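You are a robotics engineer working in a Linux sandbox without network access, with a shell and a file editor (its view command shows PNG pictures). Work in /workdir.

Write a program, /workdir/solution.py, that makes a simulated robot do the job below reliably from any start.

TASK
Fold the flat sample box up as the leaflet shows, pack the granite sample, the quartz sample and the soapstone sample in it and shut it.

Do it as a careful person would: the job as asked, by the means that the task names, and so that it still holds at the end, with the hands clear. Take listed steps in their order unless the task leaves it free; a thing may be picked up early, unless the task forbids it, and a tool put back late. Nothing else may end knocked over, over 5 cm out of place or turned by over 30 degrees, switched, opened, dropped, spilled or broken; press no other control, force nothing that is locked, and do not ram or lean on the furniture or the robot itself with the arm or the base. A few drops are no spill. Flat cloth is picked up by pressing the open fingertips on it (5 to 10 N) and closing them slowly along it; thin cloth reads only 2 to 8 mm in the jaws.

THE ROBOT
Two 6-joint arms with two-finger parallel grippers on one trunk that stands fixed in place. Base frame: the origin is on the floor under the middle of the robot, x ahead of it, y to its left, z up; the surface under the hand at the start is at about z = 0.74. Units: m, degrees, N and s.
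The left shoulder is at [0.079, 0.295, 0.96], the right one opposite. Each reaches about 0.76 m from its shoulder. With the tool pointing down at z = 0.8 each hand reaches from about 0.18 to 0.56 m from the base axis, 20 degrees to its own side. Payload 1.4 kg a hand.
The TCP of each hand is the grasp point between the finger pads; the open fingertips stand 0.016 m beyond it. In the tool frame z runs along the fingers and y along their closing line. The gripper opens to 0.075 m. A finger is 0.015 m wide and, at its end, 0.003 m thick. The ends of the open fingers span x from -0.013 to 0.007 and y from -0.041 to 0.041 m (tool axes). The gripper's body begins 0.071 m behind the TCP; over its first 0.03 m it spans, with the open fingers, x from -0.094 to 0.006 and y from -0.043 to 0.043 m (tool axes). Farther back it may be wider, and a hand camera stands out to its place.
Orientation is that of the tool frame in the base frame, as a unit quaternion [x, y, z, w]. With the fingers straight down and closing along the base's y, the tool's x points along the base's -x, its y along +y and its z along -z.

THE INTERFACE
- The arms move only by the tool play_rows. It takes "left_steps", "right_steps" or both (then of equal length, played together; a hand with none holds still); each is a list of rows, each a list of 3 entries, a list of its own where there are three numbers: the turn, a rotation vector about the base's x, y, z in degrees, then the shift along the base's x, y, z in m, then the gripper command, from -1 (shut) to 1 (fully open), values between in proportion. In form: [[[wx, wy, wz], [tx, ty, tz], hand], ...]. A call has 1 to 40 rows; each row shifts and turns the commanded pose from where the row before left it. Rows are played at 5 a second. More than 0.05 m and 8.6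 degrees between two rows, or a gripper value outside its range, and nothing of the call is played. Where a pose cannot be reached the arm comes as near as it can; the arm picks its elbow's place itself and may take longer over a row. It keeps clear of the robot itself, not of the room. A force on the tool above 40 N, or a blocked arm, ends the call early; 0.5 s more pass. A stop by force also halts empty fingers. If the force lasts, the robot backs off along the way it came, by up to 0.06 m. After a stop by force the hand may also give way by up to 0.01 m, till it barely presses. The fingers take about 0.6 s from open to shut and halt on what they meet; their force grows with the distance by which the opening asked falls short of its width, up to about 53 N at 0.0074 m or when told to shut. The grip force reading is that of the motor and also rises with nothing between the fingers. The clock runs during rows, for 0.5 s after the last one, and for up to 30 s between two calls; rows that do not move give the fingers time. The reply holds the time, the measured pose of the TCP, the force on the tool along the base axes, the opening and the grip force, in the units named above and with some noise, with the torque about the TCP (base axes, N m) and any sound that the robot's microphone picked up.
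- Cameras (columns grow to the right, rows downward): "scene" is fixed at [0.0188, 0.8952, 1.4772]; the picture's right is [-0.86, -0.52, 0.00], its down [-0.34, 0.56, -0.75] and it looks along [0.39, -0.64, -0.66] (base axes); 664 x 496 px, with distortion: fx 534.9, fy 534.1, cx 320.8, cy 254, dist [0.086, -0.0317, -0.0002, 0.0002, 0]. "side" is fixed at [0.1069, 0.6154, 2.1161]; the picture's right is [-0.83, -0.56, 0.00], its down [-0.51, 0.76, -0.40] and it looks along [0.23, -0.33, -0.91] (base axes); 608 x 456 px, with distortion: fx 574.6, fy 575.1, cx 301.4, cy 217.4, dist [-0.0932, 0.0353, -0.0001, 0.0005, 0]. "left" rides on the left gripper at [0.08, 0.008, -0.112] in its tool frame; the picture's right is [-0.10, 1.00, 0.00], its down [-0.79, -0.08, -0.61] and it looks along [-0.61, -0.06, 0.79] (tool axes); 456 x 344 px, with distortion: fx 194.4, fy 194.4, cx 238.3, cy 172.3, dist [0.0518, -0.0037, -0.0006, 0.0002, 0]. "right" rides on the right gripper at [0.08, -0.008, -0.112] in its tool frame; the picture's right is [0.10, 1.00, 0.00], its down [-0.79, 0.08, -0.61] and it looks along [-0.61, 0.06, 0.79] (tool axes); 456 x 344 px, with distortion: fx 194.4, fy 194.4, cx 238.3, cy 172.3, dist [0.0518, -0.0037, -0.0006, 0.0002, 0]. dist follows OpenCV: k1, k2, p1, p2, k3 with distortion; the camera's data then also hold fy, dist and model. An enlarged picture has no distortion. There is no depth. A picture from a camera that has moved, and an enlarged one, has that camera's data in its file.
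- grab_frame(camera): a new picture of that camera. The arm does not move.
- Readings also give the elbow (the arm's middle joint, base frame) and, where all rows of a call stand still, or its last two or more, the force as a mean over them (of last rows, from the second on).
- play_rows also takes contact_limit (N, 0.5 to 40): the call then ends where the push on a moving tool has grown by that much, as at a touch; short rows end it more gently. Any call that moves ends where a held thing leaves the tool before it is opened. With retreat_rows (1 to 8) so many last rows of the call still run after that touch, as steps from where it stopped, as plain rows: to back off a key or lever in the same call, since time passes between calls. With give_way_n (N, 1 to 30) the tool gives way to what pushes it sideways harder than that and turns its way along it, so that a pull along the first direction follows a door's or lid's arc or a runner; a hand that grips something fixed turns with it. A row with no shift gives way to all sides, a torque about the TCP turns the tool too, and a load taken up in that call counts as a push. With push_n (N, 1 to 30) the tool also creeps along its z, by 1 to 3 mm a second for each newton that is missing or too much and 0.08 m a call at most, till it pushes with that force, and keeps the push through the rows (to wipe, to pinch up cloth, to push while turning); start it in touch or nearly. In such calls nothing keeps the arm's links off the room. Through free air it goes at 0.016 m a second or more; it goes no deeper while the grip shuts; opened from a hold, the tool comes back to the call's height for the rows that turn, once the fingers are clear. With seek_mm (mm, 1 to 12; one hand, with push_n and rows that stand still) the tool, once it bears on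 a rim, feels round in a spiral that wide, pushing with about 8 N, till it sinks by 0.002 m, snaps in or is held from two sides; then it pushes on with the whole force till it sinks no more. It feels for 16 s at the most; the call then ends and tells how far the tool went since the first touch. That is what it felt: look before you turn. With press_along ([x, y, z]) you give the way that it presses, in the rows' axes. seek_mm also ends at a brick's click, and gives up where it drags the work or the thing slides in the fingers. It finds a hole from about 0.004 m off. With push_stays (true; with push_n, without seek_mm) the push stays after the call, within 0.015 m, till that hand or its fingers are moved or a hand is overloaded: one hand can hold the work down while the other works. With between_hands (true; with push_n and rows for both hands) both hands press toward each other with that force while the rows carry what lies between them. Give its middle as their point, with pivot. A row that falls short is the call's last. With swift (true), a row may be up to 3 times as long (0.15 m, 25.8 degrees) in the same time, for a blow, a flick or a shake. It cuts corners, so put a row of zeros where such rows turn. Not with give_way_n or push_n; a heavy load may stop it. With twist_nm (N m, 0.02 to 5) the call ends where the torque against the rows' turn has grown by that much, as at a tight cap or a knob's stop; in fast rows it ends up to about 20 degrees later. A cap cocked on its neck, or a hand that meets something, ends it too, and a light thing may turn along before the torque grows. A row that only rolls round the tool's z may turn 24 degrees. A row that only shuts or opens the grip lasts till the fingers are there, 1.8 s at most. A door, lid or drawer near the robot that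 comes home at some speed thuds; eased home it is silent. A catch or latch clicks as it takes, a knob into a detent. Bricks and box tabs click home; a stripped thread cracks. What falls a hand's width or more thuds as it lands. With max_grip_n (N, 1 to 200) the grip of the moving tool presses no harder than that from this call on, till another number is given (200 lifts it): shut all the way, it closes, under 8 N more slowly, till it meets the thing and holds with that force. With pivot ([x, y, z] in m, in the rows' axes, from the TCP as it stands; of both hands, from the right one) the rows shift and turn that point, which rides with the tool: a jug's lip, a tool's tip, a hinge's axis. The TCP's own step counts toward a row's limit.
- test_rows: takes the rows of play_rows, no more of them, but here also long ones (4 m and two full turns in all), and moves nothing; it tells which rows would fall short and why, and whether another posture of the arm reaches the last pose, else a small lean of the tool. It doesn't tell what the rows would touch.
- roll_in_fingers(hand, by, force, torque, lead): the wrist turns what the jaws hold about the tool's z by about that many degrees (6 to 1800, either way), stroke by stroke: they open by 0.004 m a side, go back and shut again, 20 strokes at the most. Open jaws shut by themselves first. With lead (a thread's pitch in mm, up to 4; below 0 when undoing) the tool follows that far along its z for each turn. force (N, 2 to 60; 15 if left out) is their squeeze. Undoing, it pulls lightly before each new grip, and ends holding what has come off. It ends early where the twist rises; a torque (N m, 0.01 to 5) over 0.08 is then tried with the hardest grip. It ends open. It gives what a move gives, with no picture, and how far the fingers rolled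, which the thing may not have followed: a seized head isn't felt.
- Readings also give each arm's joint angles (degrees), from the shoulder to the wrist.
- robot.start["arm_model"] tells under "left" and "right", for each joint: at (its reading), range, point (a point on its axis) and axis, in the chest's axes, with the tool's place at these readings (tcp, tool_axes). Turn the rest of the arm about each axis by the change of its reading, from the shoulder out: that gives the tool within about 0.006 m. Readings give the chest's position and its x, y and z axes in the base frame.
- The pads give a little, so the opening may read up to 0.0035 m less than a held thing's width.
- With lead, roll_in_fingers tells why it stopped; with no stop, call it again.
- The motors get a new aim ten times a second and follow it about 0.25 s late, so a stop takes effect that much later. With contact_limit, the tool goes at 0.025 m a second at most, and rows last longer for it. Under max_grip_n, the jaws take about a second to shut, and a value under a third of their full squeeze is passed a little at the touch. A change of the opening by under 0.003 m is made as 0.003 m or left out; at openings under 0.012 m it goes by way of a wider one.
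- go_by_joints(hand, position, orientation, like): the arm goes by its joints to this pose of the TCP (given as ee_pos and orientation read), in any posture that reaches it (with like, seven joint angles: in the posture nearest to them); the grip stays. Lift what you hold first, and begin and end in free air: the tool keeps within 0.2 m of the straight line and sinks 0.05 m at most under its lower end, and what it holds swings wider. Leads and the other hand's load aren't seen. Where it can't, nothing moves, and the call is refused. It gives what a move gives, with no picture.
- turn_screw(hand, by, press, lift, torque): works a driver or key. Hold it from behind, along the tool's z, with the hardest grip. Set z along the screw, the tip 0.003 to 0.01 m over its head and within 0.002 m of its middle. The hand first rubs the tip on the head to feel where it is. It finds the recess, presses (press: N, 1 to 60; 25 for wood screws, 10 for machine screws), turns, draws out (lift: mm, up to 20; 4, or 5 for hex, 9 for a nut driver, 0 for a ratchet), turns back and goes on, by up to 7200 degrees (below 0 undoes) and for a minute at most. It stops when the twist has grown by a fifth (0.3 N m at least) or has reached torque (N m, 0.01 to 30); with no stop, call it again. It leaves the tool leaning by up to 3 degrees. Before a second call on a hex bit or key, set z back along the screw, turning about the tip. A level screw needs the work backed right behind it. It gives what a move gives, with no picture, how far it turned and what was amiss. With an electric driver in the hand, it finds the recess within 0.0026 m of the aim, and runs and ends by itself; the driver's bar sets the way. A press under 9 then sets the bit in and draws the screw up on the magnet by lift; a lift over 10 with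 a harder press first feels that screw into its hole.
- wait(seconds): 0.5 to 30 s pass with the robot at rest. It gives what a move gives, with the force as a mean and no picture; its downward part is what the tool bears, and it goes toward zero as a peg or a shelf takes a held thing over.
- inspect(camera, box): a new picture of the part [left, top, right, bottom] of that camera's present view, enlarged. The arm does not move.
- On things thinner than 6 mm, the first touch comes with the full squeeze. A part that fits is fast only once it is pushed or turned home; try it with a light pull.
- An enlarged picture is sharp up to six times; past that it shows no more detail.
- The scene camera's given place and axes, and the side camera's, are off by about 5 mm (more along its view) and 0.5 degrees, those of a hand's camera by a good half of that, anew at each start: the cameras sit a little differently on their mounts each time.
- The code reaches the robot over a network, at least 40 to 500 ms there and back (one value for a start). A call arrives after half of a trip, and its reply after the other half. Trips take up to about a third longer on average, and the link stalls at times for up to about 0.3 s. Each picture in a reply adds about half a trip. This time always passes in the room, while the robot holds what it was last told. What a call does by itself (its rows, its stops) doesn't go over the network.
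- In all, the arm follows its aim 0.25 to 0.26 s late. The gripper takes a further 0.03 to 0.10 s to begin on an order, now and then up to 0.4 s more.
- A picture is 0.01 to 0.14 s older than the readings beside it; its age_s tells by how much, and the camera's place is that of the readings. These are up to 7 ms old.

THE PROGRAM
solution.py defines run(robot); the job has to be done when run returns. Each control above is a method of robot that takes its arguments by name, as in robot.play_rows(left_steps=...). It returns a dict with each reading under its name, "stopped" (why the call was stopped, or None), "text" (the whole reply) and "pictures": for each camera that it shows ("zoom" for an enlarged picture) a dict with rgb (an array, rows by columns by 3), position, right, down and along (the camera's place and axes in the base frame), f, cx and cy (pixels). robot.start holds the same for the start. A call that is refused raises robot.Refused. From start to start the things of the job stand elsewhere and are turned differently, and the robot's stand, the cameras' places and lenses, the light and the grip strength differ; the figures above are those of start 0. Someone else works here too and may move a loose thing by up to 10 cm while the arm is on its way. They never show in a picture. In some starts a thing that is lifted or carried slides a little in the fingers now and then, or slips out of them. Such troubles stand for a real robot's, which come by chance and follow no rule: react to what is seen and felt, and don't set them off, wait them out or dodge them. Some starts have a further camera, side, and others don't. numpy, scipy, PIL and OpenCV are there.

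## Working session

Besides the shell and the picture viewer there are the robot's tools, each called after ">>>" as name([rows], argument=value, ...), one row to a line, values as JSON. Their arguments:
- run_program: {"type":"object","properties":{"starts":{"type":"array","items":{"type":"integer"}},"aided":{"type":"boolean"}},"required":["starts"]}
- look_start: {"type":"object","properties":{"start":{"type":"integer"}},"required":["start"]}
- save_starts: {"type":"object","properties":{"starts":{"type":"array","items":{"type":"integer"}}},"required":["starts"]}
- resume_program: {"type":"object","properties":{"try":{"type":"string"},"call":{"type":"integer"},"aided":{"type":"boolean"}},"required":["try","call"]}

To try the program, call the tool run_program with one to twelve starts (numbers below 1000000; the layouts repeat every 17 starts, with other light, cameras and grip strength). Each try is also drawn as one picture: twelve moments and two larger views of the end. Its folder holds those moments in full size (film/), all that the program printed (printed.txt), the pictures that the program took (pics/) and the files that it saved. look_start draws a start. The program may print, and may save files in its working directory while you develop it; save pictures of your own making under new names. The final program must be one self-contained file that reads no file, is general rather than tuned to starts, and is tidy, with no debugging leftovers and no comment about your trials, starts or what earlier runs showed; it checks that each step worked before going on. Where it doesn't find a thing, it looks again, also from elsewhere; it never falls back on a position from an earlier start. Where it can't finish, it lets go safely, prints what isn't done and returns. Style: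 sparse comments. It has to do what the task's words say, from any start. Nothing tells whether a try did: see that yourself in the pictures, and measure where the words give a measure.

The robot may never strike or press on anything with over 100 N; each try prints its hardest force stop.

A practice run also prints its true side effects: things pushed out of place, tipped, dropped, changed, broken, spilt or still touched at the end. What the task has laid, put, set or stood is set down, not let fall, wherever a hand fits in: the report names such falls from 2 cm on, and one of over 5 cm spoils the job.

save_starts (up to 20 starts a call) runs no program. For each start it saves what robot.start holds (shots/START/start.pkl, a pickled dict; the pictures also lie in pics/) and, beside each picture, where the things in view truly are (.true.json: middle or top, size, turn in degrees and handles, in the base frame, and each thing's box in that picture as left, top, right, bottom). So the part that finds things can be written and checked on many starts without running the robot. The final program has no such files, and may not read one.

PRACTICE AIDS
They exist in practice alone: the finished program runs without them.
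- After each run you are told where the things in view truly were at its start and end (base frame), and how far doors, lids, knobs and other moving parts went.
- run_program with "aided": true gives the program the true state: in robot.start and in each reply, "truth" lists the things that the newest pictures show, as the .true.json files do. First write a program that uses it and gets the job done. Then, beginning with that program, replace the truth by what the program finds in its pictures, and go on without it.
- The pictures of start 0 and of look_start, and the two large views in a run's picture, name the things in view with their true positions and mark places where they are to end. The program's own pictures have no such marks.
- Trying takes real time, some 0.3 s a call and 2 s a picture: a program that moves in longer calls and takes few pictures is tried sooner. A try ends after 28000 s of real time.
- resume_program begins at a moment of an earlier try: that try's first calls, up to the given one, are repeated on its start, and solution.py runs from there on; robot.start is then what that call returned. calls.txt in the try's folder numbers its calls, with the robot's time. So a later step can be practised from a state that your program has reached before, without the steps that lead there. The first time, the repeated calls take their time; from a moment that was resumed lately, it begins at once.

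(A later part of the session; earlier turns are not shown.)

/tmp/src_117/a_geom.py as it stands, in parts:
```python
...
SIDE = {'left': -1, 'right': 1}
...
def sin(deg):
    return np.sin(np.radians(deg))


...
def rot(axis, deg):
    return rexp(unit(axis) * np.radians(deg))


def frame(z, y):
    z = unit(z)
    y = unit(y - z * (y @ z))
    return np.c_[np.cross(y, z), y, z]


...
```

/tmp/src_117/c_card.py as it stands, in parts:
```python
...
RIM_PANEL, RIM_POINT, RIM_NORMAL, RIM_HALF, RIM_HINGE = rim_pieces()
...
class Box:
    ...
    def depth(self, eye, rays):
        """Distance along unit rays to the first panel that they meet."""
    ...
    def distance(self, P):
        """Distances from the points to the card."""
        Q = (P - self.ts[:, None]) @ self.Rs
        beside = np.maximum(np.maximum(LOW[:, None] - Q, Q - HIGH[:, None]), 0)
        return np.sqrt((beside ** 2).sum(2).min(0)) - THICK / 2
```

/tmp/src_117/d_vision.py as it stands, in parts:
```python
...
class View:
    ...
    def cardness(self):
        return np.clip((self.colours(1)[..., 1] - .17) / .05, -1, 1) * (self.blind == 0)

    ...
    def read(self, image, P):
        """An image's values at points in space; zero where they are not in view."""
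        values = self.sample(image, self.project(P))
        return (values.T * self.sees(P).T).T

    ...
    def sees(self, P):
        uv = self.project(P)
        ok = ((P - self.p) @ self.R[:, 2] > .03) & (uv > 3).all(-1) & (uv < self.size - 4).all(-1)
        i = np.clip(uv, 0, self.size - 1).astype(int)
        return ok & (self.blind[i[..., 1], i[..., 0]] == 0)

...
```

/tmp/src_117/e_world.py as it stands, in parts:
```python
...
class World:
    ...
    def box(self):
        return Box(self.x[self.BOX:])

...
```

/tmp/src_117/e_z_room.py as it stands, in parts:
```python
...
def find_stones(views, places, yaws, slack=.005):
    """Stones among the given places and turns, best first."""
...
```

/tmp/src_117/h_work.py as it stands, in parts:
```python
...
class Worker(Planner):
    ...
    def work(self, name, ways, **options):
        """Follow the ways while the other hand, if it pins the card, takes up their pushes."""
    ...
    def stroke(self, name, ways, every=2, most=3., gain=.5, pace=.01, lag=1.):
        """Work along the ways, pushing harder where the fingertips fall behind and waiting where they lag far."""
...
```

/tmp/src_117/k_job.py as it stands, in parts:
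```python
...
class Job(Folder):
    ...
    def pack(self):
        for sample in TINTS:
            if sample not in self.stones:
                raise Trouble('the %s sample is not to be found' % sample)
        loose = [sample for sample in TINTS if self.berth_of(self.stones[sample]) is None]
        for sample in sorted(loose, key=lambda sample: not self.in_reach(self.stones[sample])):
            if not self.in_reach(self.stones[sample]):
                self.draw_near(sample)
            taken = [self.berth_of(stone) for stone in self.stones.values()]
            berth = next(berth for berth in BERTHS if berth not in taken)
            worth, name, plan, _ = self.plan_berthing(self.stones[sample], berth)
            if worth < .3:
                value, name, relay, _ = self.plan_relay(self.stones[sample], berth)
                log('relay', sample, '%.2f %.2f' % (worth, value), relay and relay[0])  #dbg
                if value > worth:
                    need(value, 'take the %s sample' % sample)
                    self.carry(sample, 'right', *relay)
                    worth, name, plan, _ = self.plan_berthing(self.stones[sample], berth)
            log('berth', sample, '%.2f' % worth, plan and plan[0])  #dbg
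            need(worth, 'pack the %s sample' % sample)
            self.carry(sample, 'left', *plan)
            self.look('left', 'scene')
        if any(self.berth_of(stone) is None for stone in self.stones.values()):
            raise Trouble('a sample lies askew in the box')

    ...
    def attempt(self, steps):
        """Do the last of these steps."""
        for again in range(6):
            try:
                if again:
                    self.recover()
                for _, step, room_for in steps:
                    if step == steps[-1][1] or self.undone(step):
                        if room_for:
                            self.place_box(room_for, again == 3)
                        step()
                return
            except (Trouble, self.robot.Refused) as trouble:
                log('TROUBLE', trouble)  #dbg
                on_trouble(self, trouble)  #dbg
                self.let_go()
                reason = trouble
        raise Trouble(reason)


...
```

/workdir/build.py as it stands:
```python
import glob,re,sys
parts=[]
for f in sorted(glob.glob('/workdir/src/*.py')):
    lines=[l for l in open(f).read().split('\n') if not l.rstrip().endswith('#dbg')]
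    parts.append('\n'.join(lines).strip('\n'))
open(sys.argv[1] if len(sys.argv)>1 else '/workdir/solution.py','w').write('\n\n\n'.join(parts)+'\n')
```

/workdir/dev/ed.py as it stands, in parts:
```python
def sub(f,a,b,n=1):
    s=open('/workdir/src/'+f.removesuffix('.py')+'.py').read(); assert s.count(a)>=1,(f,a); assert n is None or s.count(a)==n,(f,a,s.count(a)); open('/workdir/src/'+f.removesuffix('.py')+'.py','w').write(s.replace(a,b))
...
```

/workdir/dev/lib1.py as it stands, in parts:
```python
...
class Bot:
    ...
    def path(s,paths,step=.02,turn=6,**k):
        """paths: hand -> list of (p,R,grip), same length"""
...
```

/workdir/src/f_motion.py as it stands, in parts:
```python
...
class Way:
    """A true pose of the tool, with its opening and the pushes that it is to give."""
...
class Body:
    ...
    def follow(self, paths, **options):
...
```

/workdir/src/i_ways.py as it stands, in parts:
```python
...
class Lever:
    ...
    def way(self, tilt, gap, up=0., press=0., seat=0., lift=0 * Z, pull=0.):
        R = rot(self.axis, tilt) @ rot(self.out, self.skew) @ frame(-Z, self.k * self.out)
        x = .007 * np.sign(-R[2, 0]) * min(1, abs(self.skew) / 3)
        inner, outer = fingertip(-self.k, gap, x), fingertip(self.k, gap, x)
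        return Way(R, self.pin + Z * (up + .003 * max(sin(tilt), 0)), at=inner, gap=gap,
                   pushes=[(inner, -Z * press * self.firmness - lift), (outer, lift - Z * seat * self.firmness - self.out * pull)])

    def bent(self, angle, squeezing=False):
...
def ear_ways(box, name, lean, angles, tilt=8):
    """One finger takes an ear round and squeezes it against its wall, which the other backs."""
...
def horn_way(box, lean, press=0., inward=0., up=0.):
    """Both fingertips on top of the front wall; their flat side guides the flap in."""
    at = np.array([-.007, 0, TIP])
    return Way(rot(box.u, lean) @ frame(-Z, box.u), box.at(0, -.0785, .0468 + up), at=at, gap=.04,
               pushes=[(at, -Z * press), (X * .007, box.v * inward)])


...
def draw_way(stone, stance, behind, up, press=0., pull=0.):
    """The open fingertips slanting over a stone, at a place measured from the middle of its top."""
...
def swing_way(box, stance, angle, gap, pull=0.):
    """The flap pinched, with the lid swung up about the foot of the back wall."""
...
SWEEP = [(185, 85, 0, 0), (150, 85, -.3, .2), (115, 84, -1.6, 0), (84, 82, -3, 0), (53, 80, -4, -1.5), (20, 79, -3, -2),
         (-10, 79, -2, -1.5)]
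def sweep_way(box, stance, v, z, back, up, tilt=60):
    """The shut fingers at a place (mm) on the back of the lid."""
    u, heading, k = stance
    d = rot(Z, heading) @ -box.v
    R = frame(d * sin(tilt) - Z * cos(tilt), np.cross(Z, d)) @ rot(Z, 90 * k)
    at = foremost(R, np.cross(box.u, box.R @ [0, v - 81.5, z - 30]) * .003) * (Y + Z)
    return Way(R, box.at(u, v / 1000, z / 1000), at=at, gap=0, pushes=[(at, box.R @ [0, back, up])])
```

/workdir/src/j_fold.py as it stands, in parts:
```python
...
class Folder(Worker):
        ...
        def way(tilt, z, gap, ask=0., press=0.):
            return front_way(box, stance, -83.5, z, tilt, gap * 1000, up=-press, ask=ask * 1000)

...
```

```bash
cd /workdir; grep -n "DOWN" src/* dev/*.py | head; awk 'length>124 {print FILENAME": "length": "$0}' solution.py; grep -n "#" solution.py | grep -v "^[0-9]*:# ----"
```

```text
src/a_geom.py:77:DOWN = frame(-Z, Y)
dev/lib1.py:11:DOWN=frame(-Z,Y)
dev/tools.py:11:    travel0(B,'right',Way(DOWN,np.array([.28,-.3,.98]))); box=W.box
dev/tools.py:13:        R=rot(X,tl)@rot(Z,a)@DOWN; p=box.at(u,v,.13)
dev/tools.py:102:PARK={'left':Way(DOWN,np.array([.25,.5,.95])),'right':Way(DOWN,np.array([.28,-.3,.95]))}
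solution.py: 125:     return np.sqrt((red / .05) ** 2 + (green / .022) ** 2 + (np.maximum(np.maximum(light - .07, -.8 - light), 0) / .08) ** 2)
solution.py: 135:             scores[i] += (found - .4).sum() + .5 * (card * np.isfinite(b.depth(view.p, rays))).sum() * moving[RIM_PANEL].sum() / len(P)
solution.py: 125:         stones.append(Stone(np.mean([s.p for s in near], 0), best.yaw + np.mean([wrap(s.yaw - best.yaw, 180) for s in near]),
solution.py: 125:         rows, passed = {name: [] for name in aims}, {name: [(self.hands[name].aim, self.hands[name].asked)] for name in aims}
solution.py: 125:             reply = self.call('play_rows', **{name + '_steps': rows[name][part[0]:part[-1] + 1] for name in rows}, **options)
solution.py: 125:     return [a + (b - a) * t for a, b, n in zip(keys, keys[1:], itertools.cycle(steps)) for t in np.linspace(0, 1, n + 1)[1:]]
solution.py: 131:                    pushes=[(inner, -Z * press * self.firmness - lift), (outer, lift - Z * seat * self.firmness - self.out * pull)])
solution.py: 131:         R = rot(box.u, lean) @ rot(box.v, SIDE[wall] * np.interp(a, (-25, 8, 45, 105), (0, tilt, tilt, 0))) @ frame(-Z, k * inward)
solution.py: 126:             touch = [lever.way(lever.tilt, lever.span, press=press, seat=seat * share) for press, share in ((3, .4), (9, .6))]
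solution.py: 130:             self.stroke('left', ear_ways(box, name, lean, np.linspace(first + 10, goal, 18), tilt), 6, most=6, gain=.6, pace=.012)
solution.py: 129:         options = [(abs(stance[0]) * 3 + abs(stance[1]) / 100, 'left', [swing_way(box, stance, a, .003) for a in angles], stance)
solution.py: 139:         options = [(abs(stance[0] - .02) * 3 + abs(stance[1]) / 100, 'right', [sweep_way(box, stance, *key) for key in SWEEP[::3]], stance)
solution.py: 131:             self.follow({'left': [horn_way(box, lean, 24, inward)] * 2, 'right': [sweep_way(box, stance, -15, z, -2, -press)] * 2},
solution.py: 127:         covers = [(view.read(view.cardness(), P) > 0).sum() / view.sees(P).sum() for view in views if view.sees(P).mean() > .5]
solution.py: 131:         found = [s for s in find_stones(views, places[self.room.distance(places, True) > .01], range(0, 180, 10)) if s.score > .47]
solution.py: 131:         self.work(name, [draw_way(stone, stance, 0, up) for up in (.01, .004, -.002)] + [draw_way(stone, stance, 0, -.006, 2)] * 2,
solution.py: 127:         self.work(name, [draw_way(stone, stance, .03, up, press) for up, press in ((0, 0), (-.012, 0), (-.012, 3))], pace=.006)
solution.py: 133:         self.work(name, [draw_way(s, stance, .03, -.012, 3, 4) for s in path] + [draw_way(path[-1], stance, .033, -.012)], pace=.008)
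82:SERVO = np.array([80., 80., 80., 10., 10., 10.])                # N m / rad
83:GEAR = np.radians([.12, .12, .12, .5, .5, .5])                  # rad / N m, unseen by the motors
218:# Box frame: u to the right, v toward the lid, origin under the middle of the floor panel.
674:        step = np.interp(light[:, :-6] + light[:, 6:], 2 * np.log([245, 268]), (.04, .016))     # glare flattens colours
738:        # The leaflet's stand leans back, which hides the space over its foot from every camera.
815:STAND = 0.165               # how near even a command may come to the robot's stand
816:STRAIN = np.radians(16), .135      # an arm that trails its command by much more, at a joint or the tool, counts as blocked
1024:REST = 9                    # rows for which the arm goes on settling after a fast move, unseen by its motors
1132:        self.hold = None        # the hand that pins the card, and its pose
1133:        self.shapes = ()        # the shapes that the fold in hand may have been left in
1324:SPRING = (13, 170), (0, 97)     # bend given, angle kept
1325:DEPTHS = {'left': .0428, 'right': .0428, 'top': .0477}      # from a crease to the free edge
1399:        # Pushed high up or near its crease, the ear would tip its wall in and dig into the card below.
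1431:# The outer pad gets under the curled edge and takes the front wall up with it.
1435:# Angles of front, top and inner wall; tilt; pushes across and along the inner wall; play of the jaws; backing push.
1436:# The front wall is kept short of upright while the inner wall passes the ears: overbent, it would swing them in its way.
1602:            # A flat panel is lifted by its edge, through the friction of a squeeze.
1937:LID_FOLDS = {'left wing': (86, 95), 'right wing': (86, 95), 'flap': (46, 55)}     # least angle, angle aimed at
2020:    # ------------------------------------------------------------ bringing the blank to where both hands can work
2121:    # ------------------------------------------------------------ the samples
```

```bash
cd /workdir; python3 - <<'E'
exec(open('/workdir/dev/ed.py').read())
sub('a_geom',"\n\nDOWN = frame(-Z, Y)\n","")
sub('d_vision',"""            scores[i] += (found - .4).sum() + .5 * (card * np.isfinite(b.depth(view.p, rays))).sum() * moving[RIM_PANEL].sum() / len(P)
""","""            filled = (card * np.isfinite(b.depth(view.p, rays))).sum() * moving[RIM_PANEL].sum() / len(P)
            scores[i] += (found - .4).sum() + .5 * filled
""") if 'scores[i] += (found' in open('src/d_vision.py').read() else sub('e_world',"""            scores[i] += (found - .4).sum() + .5 * (card * np.isfinite(b.depth(view.p, rays))).sum() * moving[RIM_PANEL].sum() / len(P)
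""","""            filled = (card * np.isfinite(b.depth(view.p, rays))).sum() * moving[RIM_PANEL].sum() / len(P)
            scores[i] += (found - .4).sum() + .5 * filled
""")
sub('i_ways',"""        return Way(R, self.pin + Z * (up + .003 * max(sin(tilt), 0)), at=inner, gap=gap,
                   pushes=[(inner, -Z * press * self.firmness - lift), (outer, lift - Z * seat * self.firmness - self.out * pull)])
""","""        down = -Z * self.firmness
        return Way(R, self.pin + Z * (up + .003 * max(sin(tilt), 0)), at=inner, gap=gap,
                   pushes=[(inner, down * press - lift), (outer, lift + down * seat - self.out * pull)])
""")
sub('i_ways',"""        R = rot(box.u, lean) @ rot(box.v, SIDE[wall] * np.interp(a, (-25, 8, 45, 105), (0, tilt, tilt, 0))) @ frame(-Z, k * inward)
""","""        slant = SIDE[wall] * np.interp(a, (-25, 8, 45, 105), (0, tilt, tilt, 0))
        R = rot(box.u, lean) @ rot(box.v, slant) @ frame(-Z, k * inward)
""")
sub('j_fold',"""            touch = [lever.way(lever.tilt, lever.span, press=press, seat=seat * share) for press, share in ((3, .4), (9, .6))]
""","""            touch = [lever.way(lever.tilt, lever.span, press=press, seat=seat * share)
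                     for press, share in ((3, .4), (9, .6))]
""")
sub('j_fold',"""            self.stroke('left', ear_ways(box, name, lean, np.linspace(first + 10, goal, 18), tilt), 6, most=6, gain=.6, pace=.012)
""","""            self.stroke('left', ear_ways(box, name, lean, np.linspace(first + 10, goal, 18), tilt),
                        every=6, most=6, gain=.6, pace=.012)
""")
sub('j_fold',"""        options = [(abs(stance[0]) * 3 + abs(stance[1]) / 100, 'left', [swing_way(box, stance, a, .003) for a in angles], stance)
""","""        options = [(abs(stance[0]) * 3 + abs(stance[1]) / 100, 'left',
                    [swing_way(box, stance, a, .003) for a in angles], stance)
""")
sub('j_fold',"""        options = [(abs(stance[0] - .02) * 3 + abs(stance[1]) / 100, 'right', [sweep_way(box, stance, *key) for key in SWEEP[::3]], stance)
""","""        options = [(abs(stance[0] - .02) * 3 + abs(stance[1]) / 100, 'right',
                    [sweep_way(box, stance, *key) for key in SWEEP[::3]], stance)
""")
sub('j_fold',"""            self.follow({'left': [horn_way(box, lean, 24, inward)] * 2, 'right': [sweep_way(box, stance, -15, z, -2, -press)] * 2},
                        pace=.01, turn=4)
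""","""            self.follow({'left': [horn_way(box, lean, 24, inward)] * 2,
                         'right': [sweep_way(box, stance, -15, z, -2, -press)] * 2}, pace=.01, turn=4)
""")
sub('j_fold',"""        covers = [(view.read(view.cardness(), P) > 0).sum() / view.sees(P).sum() for view in views if view.sees(P).mean() > .5]
""","""        covers = [(view.read(view.cardness(), P) > 0).sum() / view.sees(P).sum()
                  for view in views if view.sees(P).mean() > .5]
""")
sub('k_job',"""        found = [s for s in find_stones(views, places[self.room.distance(places, True) > .01], range(0, 180, 10)) if s.score > .47]
""","""        places = places[self.room.distance(places, True) > .01]
        found = [stone for stone in find_stones(views, places, range(0, 180, 10)) if stone.score > .47]
""")
sub('k_job',"""        self.work(name, [draw_way(stone, stance, 0, up) for up in (.01, .004, -.002)] + [draw_way(stone, stance, 0, -.006, 2)] * 2,
                  pace=.006)
""","""        self.work(name, [draw_way(stone, stance, 0, up) for up in (.01, .004, -.002)]
                  + [draw_way(stone, stance, 0, -.006, 2)] * 2, pace=.006)
""")
sub('k_job',"""        self.work(name, [draw_way(stone, stance, .03, up, press) for up, press in ((0, 0), (-.012, 0), (-.012, 3))], pace=.006)
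""","""        self.work(name, [draw_way(stone, stance, .03, *key) for key in ((0, 0), (-.012, 0), (-.012, 3))], pace=.006)
""")
sub('k_job',"""        self.work(name, [draw_way(s, stance, .03, -.012, 3, 4) for s in path] + [draw_way(path[-1], stance, .033, -.012)], pace=.008)
""","""        self.work(name, [draw_way(s, stance, .03, -.012, 3, 4) for s in path]
                  + [draw_way(path[-1], stance, .033, -.012)], pace=.008)
""")
s=open('src/k_job.py').read()
s=s.replace("worth, name, plan, _ = self.plan_berthing","worth, _, plan, _ = self.plan_berthing").replace("value, name, relay, _ = self.plan_relay","value, _, relay, _ = self.plan_relay")
s=s.replace("except (Trouble, self.robot.Refused) as trouble:\n                log","except (Trouble, ValueError, self.robot.Refused) as trouble:\n                log")
open('src/k_job.py','w').write(s)
E
grep -n "except" -A3 src/k_job.py; sed -n '/def pack/,/def crease_lid/p' src/k_job.py | grep dbg; python3 build.py; python3 dev/lint.py; cp -r src /tmp/src_132
```

```text
381:            except (Trouble, ValueError, self.robot.Refused) as trouble:
382-                log('TROUBLE', trouble)  #dbg
383-                on_trouble(self, trouble)  #dbg
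384-                self.let_go()
--
395:        except Trouble as trouble:
396-            print('Not done: %s (%s).' % (', '.join(what for what, *_ in steps[i:]), trouble))
397-            return
398-    print('The samples are packed and the box is shut.')
                log('relay', sample, '%.2f %.2f' % (worth, value), relay and relay[0])  #dbg
            log('berth', sample, '%.2f' % worth, plan and plan[0])  #dbg
unused ['run']
attr never read []
2321 lines; longest [125, 125, 125, 125, 125] over120 22 over130 0
```

>>> run_program(starts=[204017,211311,223450,238088,245637,251707,266124,270579,283891,294602,305755,318404], aided=false)

```text
start 204017: the program ran to its end; ended at 1292 s after 700 calls; force stops 0; side effects: none; picture: runs/132_start204017/film.png
truly, at the start (base frame, m): flat sample box middle [0.327, 0.181, 0.741], turned -100.0 degrees; granite sample middle [0.325, -0.084, 0.764], turned -21.0 degrees; flat sample box inside top [0.329, 0.181, 0.743], turned -100.0 degrees; quartz sample middle [0.396, -0.114, 0.764], turned -26.0 degrees; soapstone sample middle [0.468, -0.145, 0.764], turned -22.0 degrees; flat sample box left side middle [0.348, 0.298, 0.741], turned to 0.0 degrees (shut 90.0, open 0.0); flat sample box back wall middle [0.429, 0.163, 0.741], turned to -0.0 degrees (shut 90.0, open 0.0); flat sample box front wall middle [0.225, 0.2, 0.741], turned to -0.0 degrees (shut 90.0, open 0.0); flat sample box left back ear middle [0.449, 0.28, 0.741], turned to 0.0 degrees (shut 90.0, open 0.0); flat sample box wall top middle [0.201, 0.204, 0.741], turned to -0.0 degrees (shut 90.0, open 0.0); flat sample box left front ear middle [0.244, 0.316, 0.741], turned to -0.0 degrees (shut 90.0,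 open 0.0); flat sample box right side middle [0.306, 0.065, 0.741], turned to 0.0 degrees (shut 90.0, open 0.0); flat sample box inner wall middle [0.177, 0.208, 0.741], turned to -0.0 degrees (shut 90.0, open 0.0); flat sample box right back ear middle [0.407, 0.047, 0.741], turned to 0.0 degrees (shut 90.0, open 0.0); flat sample box right front ear middle [0.203, 0.084, 0.741], turned to -0.0 degrees (shut 90.0, open 0.0); flat sample box lid middle [0.525, 0.146, 0.741], turned to 0.0 degrees (shut 90.0, open 0.0)
truly, at the end (base frame, m): flat sample box middle [0.378, 0.303, 0.741], turned 179.0 degrees; granite sample middle [0.318, 0.302, 0.753], turned -1.0 degrees; flat sample box inside top [0.378, 0.301, 0.743], turned 179.0 degrees; quartz sample middle [0.426, 0.301, 0.753], turned -2.0 degrees; soapstone sample middle [0.374, 0.294, 0.753], turned -1.0 degrees; flat sample box right front ear middle [0.31, 0.383, 0.763], turned to 89.5 degrees (shut 90.0, open 0.0); flat sample box wall top middle [0.379, 0.382, 0.784], turned to 95.0 degrees (shut 90.0, open 0.0); flat sample box front wall middle [0.38, 0.385, 0.763], turned to 89.3 degrees (shut 90.0, open 0.0); flat sample box right side middle [0.281, 0.305, 0.763], turned to 89.8 degrees (shut 90.0, open 0.0); flat sample box inner wall middle [0.379, 0.378, 0.763], turned to 84.0 degrees (shut 90.0, open 0.0); flat sample box right lid wing middle [0.286, 0.3, 0.765], turned to 90.5 degrees (shut 90.0, open 0.0); flat sample box lid flap middle [0.379, 0.373, 0.761], turned to 84.3 degrees (shut 90.0, open 0.0); scrap tray middle [0.55, -0.295, 0.753], turned -90.0 degrees; stone sample board middle [0.396, -0.114, 0.747], turned -23.0 degrees; flat sample box lid middle [0.378, 0.296, 0.781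], turned to 95.2 degrees (shut 90.0, open 0.0); flat sample box left front ear middle [0.449, 0.38, 0.763], turned to 89.5 degrees (shut 90.0, open 0.0)
truly, parts that move: flat sample box left side turns from 90 (shut) to 0 (open) degrees: 0 at the start, 0 to 142.5 on the way, 89.8 at the end; flat sample box back wall turns from 90 (shut) to 0 (open) degrees: -0 at the start, -0.6 to 90.7 on the way, 87.2 at the end; flat sample box front wall turns from 90 (shut) to 0 (open) degrees: -0 at the start, -0.2 to 90.9 on the way, 89.3 at the end; flat sample box left back ear turns from 90 (shut) to 0 (open) degrees: 0 at the start, -17.8 to 156.9 on the way, 91.1 at the end; flat sample box wall top turns from 90 (shut) to 0 (open) degrees: -0 at the start, -0 to 97.7 on the way, 95 at the end; flat sample box left front ear turns from 90 (shut) to 0 (open) degrees: -0 at the start, -17.8 to 158.9 on the way, 89.5 at the end; flat sample box right side turns from 90 (shut) to 0 (open) degrees: 0 at the start, 0 to 137.6 on the way, 89.8 at the end; flat sample box inner wall turns from 90 (shut) to 0 (open) degrees: -0 at the start, -0.3 to 110.4 on the way, 84 at the end
The samples are packed and the box is shut.

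start 211311: the program ran to its end; ended at 1465 s after 754 calls; force stops 0; side effects: none; picture: runs/132_start211311/film.png
truly, at the start (base frame, m): flat sample box middle [0.413, 0.115, 0.741], turned -102.0 degrees; granite sample middle [0.371, -0.132, 0.764], turned -4.0 degrees; flat sample box inside top [0.415, 0.114, 0.743], turned -102.0 degrees; quartz sample middle [0.449, -0.14, 0.764], turned -9.0 degrees; soapstone sample middle [0.527, -0.147, 0.764], turned -5.0 degrees; flat sample box front wall middle [0.312, 0.136, 0.741], turned to -0.0 degrees (shut 90.0, open 0.0); flat sample box wall top middle [0.288, 0.141, 0.741], turned to -0.0 degrees (shut 90.0, open 0.0); flat sample box inner wall middle [0.264, 0.146, 0.741], turned to 0.0 degrees (shut 90.0, open 0.0); flat sample box right front ear middle [0.286, 0.021, 0.741], turned to -0.0 degrees (shut 90.0, open 0.0); flat sample box right side middle [0.389, -0.001, 0.741], turned to 0.0 degrees (shut 90.0, open 0.0); flat sample box left front ear middle [0.335, 0.252, 0.741], turned to -0.0 degrees (shut 90.0, open 0.0); flat sample box left side middle [0.438, 0.23, 0.741], turned to 0.0 degrees (shut 90.0, open 0.0); flat sample box back wall middle [0.514, 0.093, 0.741], turned to -0.0 degrees (shut 90.0, open 0.0); flat sample box right back ear middle [0.489, -0.022, 0.741], turned to 0.0 degrees (shut 90.0, open 0.0); flat sample box left back ear middle [0.538, 0.209, 0.741], turned to 0.0 degrees (shut 90.0, open 0.0); stone sample board middle [0.449, -0.14, 0.747], turned -6.0 degrees
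truly, at the end (base frame, m): flat sample box middle [0.385, 0.306, 0.741], turned -175.0 degrees; granite sample middle [0.327, 0.298, 0.753], turned 3.0 degrees; flat sample box inside top [0.385, 0.304, 0.743], turned -175.0 degrees; quartz sample middle [0.441, 0.3, 0.753], turned 5.0 degrees; soapstone sample middle [0.383, 0.296, 0.753], turned 5.0 degrees; flat sample box lid flap middle [0.379, 0.374, 0.798], turned to 89.8 degrees (shut 90.0, open 0.0); flat sample box wall top middle [0.379, 0.384, 0.784], turned to 93.4 degrees (shut 90.0, open 0.0); flat sample box right lid wing middle [0.294, 0.295, 0.784], turned to 91.5 degrees (shut 90.0, open 0.0); flat sample box front wall middle [0.378, 0.387, 0.763], turned to 89.3 degrees (shut 90.0, open 0.0); flat sample box inner wall middle [0.379, 0.38, 0.763], turned to 85.7 degrees (shut 90.0, open 0.0); stone sample board middle [0.449, -0.14, 0.747], turned -6.0 degrees; flat sample box right side middle [0.288, 0.298, 0.763], turned to 89.8 degrees (shut 90.0, open 0.0); flat sample box lid middle [0.386, 0.296, 0.8], turned to 82.6 degrees (shut 90.0, open 0.0); scrap tray middle [0.6, -0.345, 0.753], turned -90.0 degrees; flat sample box left front ear middle [0.448, 0.389, 0.763], turned to 89.5 degrees (shut 90.0, open 0.0); flat sample box right back ear middle [0.319, 0.222, 0.763], turned to 89.2 degrees (shut 90.0, open 0.0)
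truly, parts that move: flat sample box front wall turns from 90 (shut) to 0 (open) degrees: -0 at the start, -0.1 to 90.9 on the way, 89.3 at the end; flat sample box wall top turns from 90 (shut) to 0 (open) degrees: -0 at the start, -0 to 97.2 on the way, 93.4 at the end; flat sample box inner wall turns from 90 (shut) to 0 (open) degrees: 0 at the start, 0 to 109.3 on the way, 85.7 at the end; flat sample box right front ear turns from 90 (shut) to 0 (open) degrees: -0 at the start, -21 to 153.5 on the way, 89.5 at the end; flat sample box right side turns from 90 (shut) to 0 (open) degrees: 0 at the start, 0 to 143.8 on the way, 89.8 at the end; flat sample box left front ear turns from 90 (shut) to 0 (open) degrees: -0 at the start, -25.2 to 155.2 on the way, 89.5 at the end; flat sample box left side turns from 90 (shut) to 0 (open) degrees: 0 at the start, 0 to 145.3 on the way, 89.8 at the end; flat sample box back wall turns from 90 (shut) to 0 (open) degrees: -0 at the start, -0.1 to 90.7 on the way, 85.9 at the end
The samples are packed and the box is shut.

start 223450: the program ran to its end; ended at 1924 s after 957 calls; force stops 0; side effects: none; picture: runs/132_start223450/film.png
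truly, at the start (base frame, m): flat sample box middle [0.386, 0.197, 0.741], turned -98.0 degrees; granite sample middle [0.401, -0.163, 0.764], turned 94.0 degrees; flat sample box inside top [0.388, 0.197, 0.743], turned -98.0 degrees; quartz sample middle [0.399, -0.085, 0.764], turned 89.0 degrees; soapstone sample middle [0.397, -0.007, 0.764], turned 93.0 degrees; flat sample box front wall middle [0.284, 0.212, 0.741], turned to -0.0 degrees (shut 90.0, open 0.0); flat sample box wall top middle [0.259, 0.215, 0.741], turned to -0.0 degrees (shut 90.0, open 0.0); flat sample box inner wall middle [0.235, 0.218, 0.741], turned to 0.0 degrees (shut 90.0, open 0.0); flat sample box right front ear middle [0.265, 0.095, 0.741], turned to -0.0 degrees (shut 90.0, open 0.0); flat sample box right side middle [0.37, 0.08, 0.741], turned to 0.0 degrees (shut 90.0, open 0.0); flat sample box left front ear middle [0.298, 0.329, 0.741], turned to -0.0 degrees (shut 90.0, open 0.0); flat sample box left side middle [0.402, 0.314, 0.741], turned to 0.0 degrees (shut 90.0, open 0.0); flat sample box back wall middle [0.488, 0.183, 0.741], turned to -0.0 degrees (shut 90.0, open 0.0); flat sample box right back ear middle [0.471, 0.066, 0.741], turned to 0.0 degrees (shut 90.0, open 0.0); flat sample box left back ear middle [0.504, 0.3, 0.741], turned to 0.0 degrees (shut 90.0, open 0.0); scrap tray middle [0.6, -0.245, 0.753], turned -90.0 degrees
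truly, at the end (base frame, m): flat sample box middle [0.383, 0.358, 0.742], turned 178.0 degrees; granite sample middle [0.401, -0.163, 0.764], turned 94.0 degrees; flat sample box inside top [0.382, 0.356, 0.743], turned 178.0 degrees; quartz sample middle [0.399, -0.085, 0.764], turned 89.0 degrees; soapstone sample middle [0.397, -0.007, 0.764], turned 93.0 degrees; flat sample box right front ear middle [0.313, 0.441, 0.767], turned to 86.9 degrees (shut 90.0, open 0.0); flat sample box inner wall middle [0.388, 0.48, 0.779], turned to 60.8 degrees (shut 90.0, open 0.0); flat sample box right side middle [0.282, 0.362, 0.763], turned to 80.2 degrees (shut 90.0, open 0.0); flat sample box wall top middle [0.388, 0.483, 0.756], turned to 27.3 degrees (shut 90.0, open 0.0); flat sample box front wall middle [0.387, 0.46, 0.748], turned to 16.4 degrees (shut 90.0, open 0.0); flat sample box right back ear middle [0.303, 0.283, 0.767], turned to 89.2 degrees (shut 90.0, open 0.0); flat sample box left front ear middle [0.459, 0.433, 0.767], turned to 88.7 degrees (shut 90.0, open 0.0); stone sample board middle [0.399, -0.085, 0.747], turned 92.0 degrees; scrap tray middle [0.6, -0.245, 0.753], turned -90.0 degrees; flat sample box left side middle [0.482, 0.353, 0.763], turned to 81.8 degrees (shut 90.0, open 0.0); flat sample box back wall middle [0.378, 0.255, 0.742], turned to -0.0 degrees (shut 90.0, open 0.0)
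truly, parts that move: flat sample box front wall turns from 90 (shut) to 0 (open) degrees: -0 at the start, -0.1 to 91.8 on the way, 16.4 at the end; flat sample box wall top turns from 90 (shut) to 0 (open) degrees: -0 at the start, -0 to 61.1 on the way, 27.3 at the end; flat sample box inner wall turns from 90 (shut) to 0 (open) degrees: 0 at the start, 0 to 122.4 on the way, 60.8 at the end; flat sample box right front ear turns from 90 (shut) to 0 (open) degrees: -0 at the start, -16 to 156.9 on the way, 86.9 at the end; flat sample box right side turns from 90 (shut) to 0 (open) degrees: 0 at the start, 0 to 141.8 on the way, 80.2 at the end; flat sample box left front ear turns from 90 (shut) to 0 (open) degrees: -0 at the start, -22.1 to 155.4 on the way, 88.7 at the end; flat sample box left side turns from 90 (shut) to 0 (open) degrees: 0 at the start, 0 to 144 on the way, 81.8 at the end; flat sample box back wall turns from 90 (shut) to 0 (open) degrees: -0 at the start, -0.4 to 3.8 on the way, -0 at the end
Not done: fold the front wall, pack the samples, fold the lid's wings and flap, raise the lid, shut the lid (the inner wall does not come down).

start 238088: the program ran to its end; ended at 1521 s after 793 calls; force stops 1, the hardest at 40 N; side effects: none; picture: runs/132_start238088/film.png
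truly, at the start (base frame, m): flat sample box middle [0.399, 0.19, 0.741], turned -104.0 degrees; granite sample middle [0.432, -0.013, 0.764], turned -92.0 degrees; flat sample box inside top [0.4, 0.19, 0.743], turned -104.0 degrees; quartz sample middle [0.427, -0.091, 0.764], turned -97.0 degrees; soapstone sample middle [0.422, -0.169, 0.764], turned -93.0 degrees; flat sample box front wall middle [0.299, 0.215, 0.741], turned to -0.0 degrees (shut 90.0, open 0.0); flat sample box wall top middle [0.274, 0.221, 0.741], turned to -0.0 degrees (shut 90.0, open 0.0); flat sample box inner wall middle [0.251, 0.227, 0.741], turned to -0.0 degrees (shut 90.0, open 0.0); flat sample box left front ear middle [0.325, 0.33, 0.741], turned to 0.0 degrees (shut 90.0, open 0.0); flat sample box right front ear middle [0.268, 0.101, 0.741], turned to -0.0 degrees (shut 90.0, open 0.0); flat sample box left side middle [0.427, 0.305, 0.741], turned to 0.0 degrees (shut 90.0, open 0.0); flat sample box right side middle [0.37, 0.075, 0.741], turned to 0.0 degrees (shut 90.0, open 0.0); flat sample box back wall middle [0.499, 0.165, 0.741], turned to -0.0 degrees (shut 90.0, open 0.0); flat sample box left back ear middle [0.527, 0.28, 0.741], turned to 0.0 degrees (shut 90.0, open 0.0); flat sample box right back ear middle [0.47, 0.051, 0.741], turned to 0.0 degrees (shut 90.0, open 0.0); flat sample box lid middle [0.594, 0.141, 0.741], turned to 0.0 degrees (shut 90.0, open 0.0)
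truly, at the end (base frame, m): flat sample box middle [0.381, 0.363, 0.741], turned 179.0 degrees; granite sample middle [0.324, 0.357, 0.753], turned 179.0 degrees; flat sample box inside top [0.381, 0.362, 0.743], turned 179.0 degrees; quartz sample middle [0.434, 0.36, 0.753], turned 179.0 degrees; soapstone sample middle [0.377, 0.352, 0.753], turned 178.0 degrees; flat sample box right front ear middle [0.313, 0.443, 0.763], turned to 89.5 degrees (shut 90.0, open 0.0); flat sample box wall top middle [0.383, 0.442, 0.784], turned to 93.6 degrees (shut 90.0, open 0.0); flat sample box right side middle [0.285, 0.366, 0.763], turned to 89.7 degrees (shut 90.0, open 0.0); flat sample box right lid wing middle [0.289, 0.361, 0.765], turned to 89.6 degrees (shut 90.0, open 0.0); flat sample box front wall middle [0.383, 0.445, 0.763], turned to 89.4 degrees (shut 90.0, open 0.0); flat sample box inner wall middle [0.383, 0.438, 0.763], turned to 86.3 degrees (shut 90.0, open 0.0); flat sample box lid flap middle [0.383, 0.434, 0.761], turned to 83.3 degrees (shut 90.0, open 0.0); flat sample box lid middle [0.381, 0.356, 0.781], turned to 95.2 degrees (shut 90.0, open 0.0); flat sample box right back ear middle [0.307, 0.287, 0.763], turned to 89.3 degrees (shut 90.0, open 0.0); flat sample box left front ear middle [0.452, 0.44, 0.763], turned to 89.5 degrees (shut 90.0, open 0.0); stone sample board middle [0.427, -0.091, 0.747], turned -94.0 degrees
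truly, parts that move: flat sample box front wall turns from 90 (shut) to 0 (open) degrees: -0 at the start, -0.9 to 91.6 on the way, 89.4 at the end; flat sample box wall top turns from 90 (shut) to 0 (open) degrees: -0 at the start, -0 to 93.7 on the way, 93.6 at the end; flat sample box inner wall turns from 90 (shut) to 0 (open) degrees: -0 at the start, -0.1 to 110.7 on the way, 86.3 at the end; flat sample box left front ear turns from 90 (shut) to 0 (open) degrees: 0 at the start, -17.5 to 156.8 on the way, 89.5 at the end; flat sample box right front ear turns from 90 (shut) to 0 (open) degrees: -0 at the start, -18.6 to 156.6 on the way, 89.5 at the end; flat sample box left side turns from 90 (shut) to 0 (open) degrees: 0 at the start, 0 to 142.4 on the way, 89.7 at the end; flat sample box right side turns from 90 (shut) to 0 (open) degrees: 0 at the start, 0 to 142.8 on the way, 89.7 at the end; flat sample box back wall turns from 90 (shut) to 0 (open) degrees: -0 at the start, -1.1 to 90.7 on the way, 87.2 at the end
The samples are packed and the box is shut.

start 245637: the program ran to its end; ended at 1732 s after 790 calls; force stops 0; side effects: none; picture: runs/132_start245637/film.png
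truly, at the start (base frame, m): flat sample box middle [0.419, 0.265, 0.741], turned -108.0 degrees; granite sample middle [0.484, -0.012, 0.764], turned -104.0 degrees; flat sample box inside top [0.42, 0.264, 0.743], turned -108.0 degrees; quartz sample middle [0.462, -0.086, 0.764], turned -109.0 degrees; soapstone sample middle [0.441, -0.161, 0.764], turned -105.0 degrees; flat sample box front wall middle [0.32, 0.296, 0.741], turned to -0.0 degrees (shut 90.0, open 0.0); flat sample box wall top middle [0.297, 0.304, 0.741], turned to -0.0 degrees (shut 90.0, open 0.0); flat sample box inner wall middle [0.273, 0.311, 0.741], turned to -0.0 degrees (shut 90.0, open 0.0); flat sample box right front ear middle [0.282, 0.185, 0.741], turned to -0.0 degrees (shut 90.0, open 0.0); flat sample box right side middle [0.383, 0.152, 0.741], turned to 0.0 degrees (shut 90.0, open 0.0); flat sample box left front ear middle [0.354, 0.409, 0.741], turned to -0.0 degrees (shut 90.0, open 0.0); flat sample box left side middle [0.455, 0.377, 0.741], turned to 0.0 degrees (shut 90.0, open 0.0); flat sample box back wall middle [0.517, 0.233, 0.741], turned to -0.0 degrees (shut 90.0, open 0.0); flat sample box right back ear middle [0.48, 0.121, 0.741], turned to 0.0 degrees (shut 90.0, open 0.0); flat sample box left back ear middle [0.552, 0.346, 0.741], turned to 0.0 degrees (shut 90.0, open 0.0); flat sample box lid middle [0.61, 0.203, 0.741], turned to 0.0 degrees (shut 90.0, open 0.0)
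truly, at the end (base frame, m): flat sample box middle [0.377, 0.362, 0.741], turned -176.0 degrees; granite sample middle [0.319, 0.357, 0.753], turned -176.0 degrees; flat sample box inside top [0.377, 0.36, 0.743], turned -176.0 degrees; quartz sample middle [0.429, 0.356, 0.753], turned 4.0 degrees; soapstone sample middle [0.375, 0.355, 0.753], turned 5.0 degrees; flat sample box right front ear middle [0.301, 0.435, 0.763], turned to 89.5 degrees (shut 90.0, open 0.0); flat sample box wall top middle [0.371, 0.44, 0.784], turned to 95.0 degrees (shut 90.0, open 0.0); flat sample box front wall middle [0.37, 0.444, 0.763], turned to 89.3 degrees (shut 90.0, open 0.0); flat sample box right side middle [0.28, 0.355, 0.763], turned to 89.8 degrees (shut 90.0, open 0.0); flat sample box inner wall middle [0.371, 0.436, 0.763], turned to 84.1 degrees (shut 90.0, open 0.0); flat sample box right lid wing middle [0.286, 0.35, 0.765], turned to 90.7 degrees (shut 90.0, open 0.0); flat sample box lid flap middle [0.371, 0.432, 0.761], turned to 84.3 degrees (shut 90.0, open 0.0); flat sample box lid middle [0.377, 0.355, 0.781], turned to 95.2 degrees (shut 90.0, open 0.0); flat sample box left front ear middle [0.44, 0.445, 0.763], turned to 89.5 degrees (shut 90.0, open 0.0); stone sample board middle [0.462, -0.087, 0.747], turned -106.0 degrees; flat sample box right back ear middle [0.311, 0.278, 0.763], turned to 89.3 degrees (shut 90.0, open 0.0)
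truly, parts that move: flat sample box front wall turns from 90 (shut) to 0 (open) degrees: -0 at the start, -1.2 to 90.9 on the way, 89.3 at the end; flat sample box wall top turns from 90 (shut) to 0 (open) degrees: -0 at the start, -0 to 98.2 on the way, 95 at the end; flat sample box inner wall turns from 90 (shut) to 0 (open) degrees: -0 at the start, -0 to 109.8 on the way, 84.1 at the end; flat sample box right front ear turns from 90 (shut) to 0 (open) degrees: -0 at the start, -19.9 to 157.1 on the way, 89.5 at the end; flat sample box right side turns from 90 (shut) to 0 (open) degrees: 0 at the start, 0 to 143.3 on the way, 89.8 at the end; flat sample box left front ear turns from 90 (shut) to 0 (open) degrees: -0 at the start, -16.6 to 162.6 on the way, 89.5 at the end; flat sample box left side turns from 90 (shut) to 0 (open) degrees: 0 at the start, 0 to 142.4 on the way, 90.1 at the end; flat sample box back wall turns from 90 (shut) to 0 (open) degrees: -0 at the start, -0.2 to 90.7 on the way, 87.2 at the end
The samples are packed and the box is shut.

start 251707: the program ran to its end; ended at 1384 s after 721 calls; force stops 0; side effects: none; picture: runs/132_start251707/film.png
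truly, at the start (base frame, m): flat sample box middle [0.427, 0.203, 0.741], turned -82.0 degrees; granite sample middle [0.448, -0.008, 0.764], turned -106.0 degrees; flat sample box inside top [0.429, 0.203, 0.743], turned -82.0 degrees; quartz sample middle [0.424, -0.082, 0.764], turned -111.0 degrees; soapstone sample middle [0.4, -0.157, 0.764], turned -107.0 degrees; flat sample box inner wall middle [0.276, 0.182, 0.741], turned to 0.0 degrees (shut 90.0, open 0.0); flat sample box wall top middle [0.3, 0.186, 0.741], turned to -0.0 degrees (shut 90.0, open 0.0); flat sample box front wall middle [0.325, 0.189, 0.741], turned to -0.0 degrees (shut 90.0, open 0.0); flat sample box right front ear middle [0.339, 0.072, 0.741], turned to -0.0 degrees (shut 90.0, open 0.0); flat sample box left front ear middle [0.307, 0.306, 0.741], turned to -0.0 degrees (shut 90.0, open 0.0); flat sample box right side middle [0.443, 0.086, 0.741], turned to 0.0 degrees (shut 90.0, open 0.0); flat sample box left side middle [0.411, 0.32, 0.741], turned to 0.0 degrees (shut 90.0, open 0.0); flat sample box back wall middle [0.53, 0.217, 0.741], turned to -0.0 degrees (shut 90.0, open 0.0); flat sample box right back ear middle [0.545, 0.1, 0.741], turned to 0.0 degrees (shut 90.0, open 0.0); flat sample box left back ear middle [0.513, 0.334, 0.741], turned to 0.0 degrees (shut 90.0, open 0.0); stone sample board middle [0.424, -0.082, 0.747], turned -108.0 degrees
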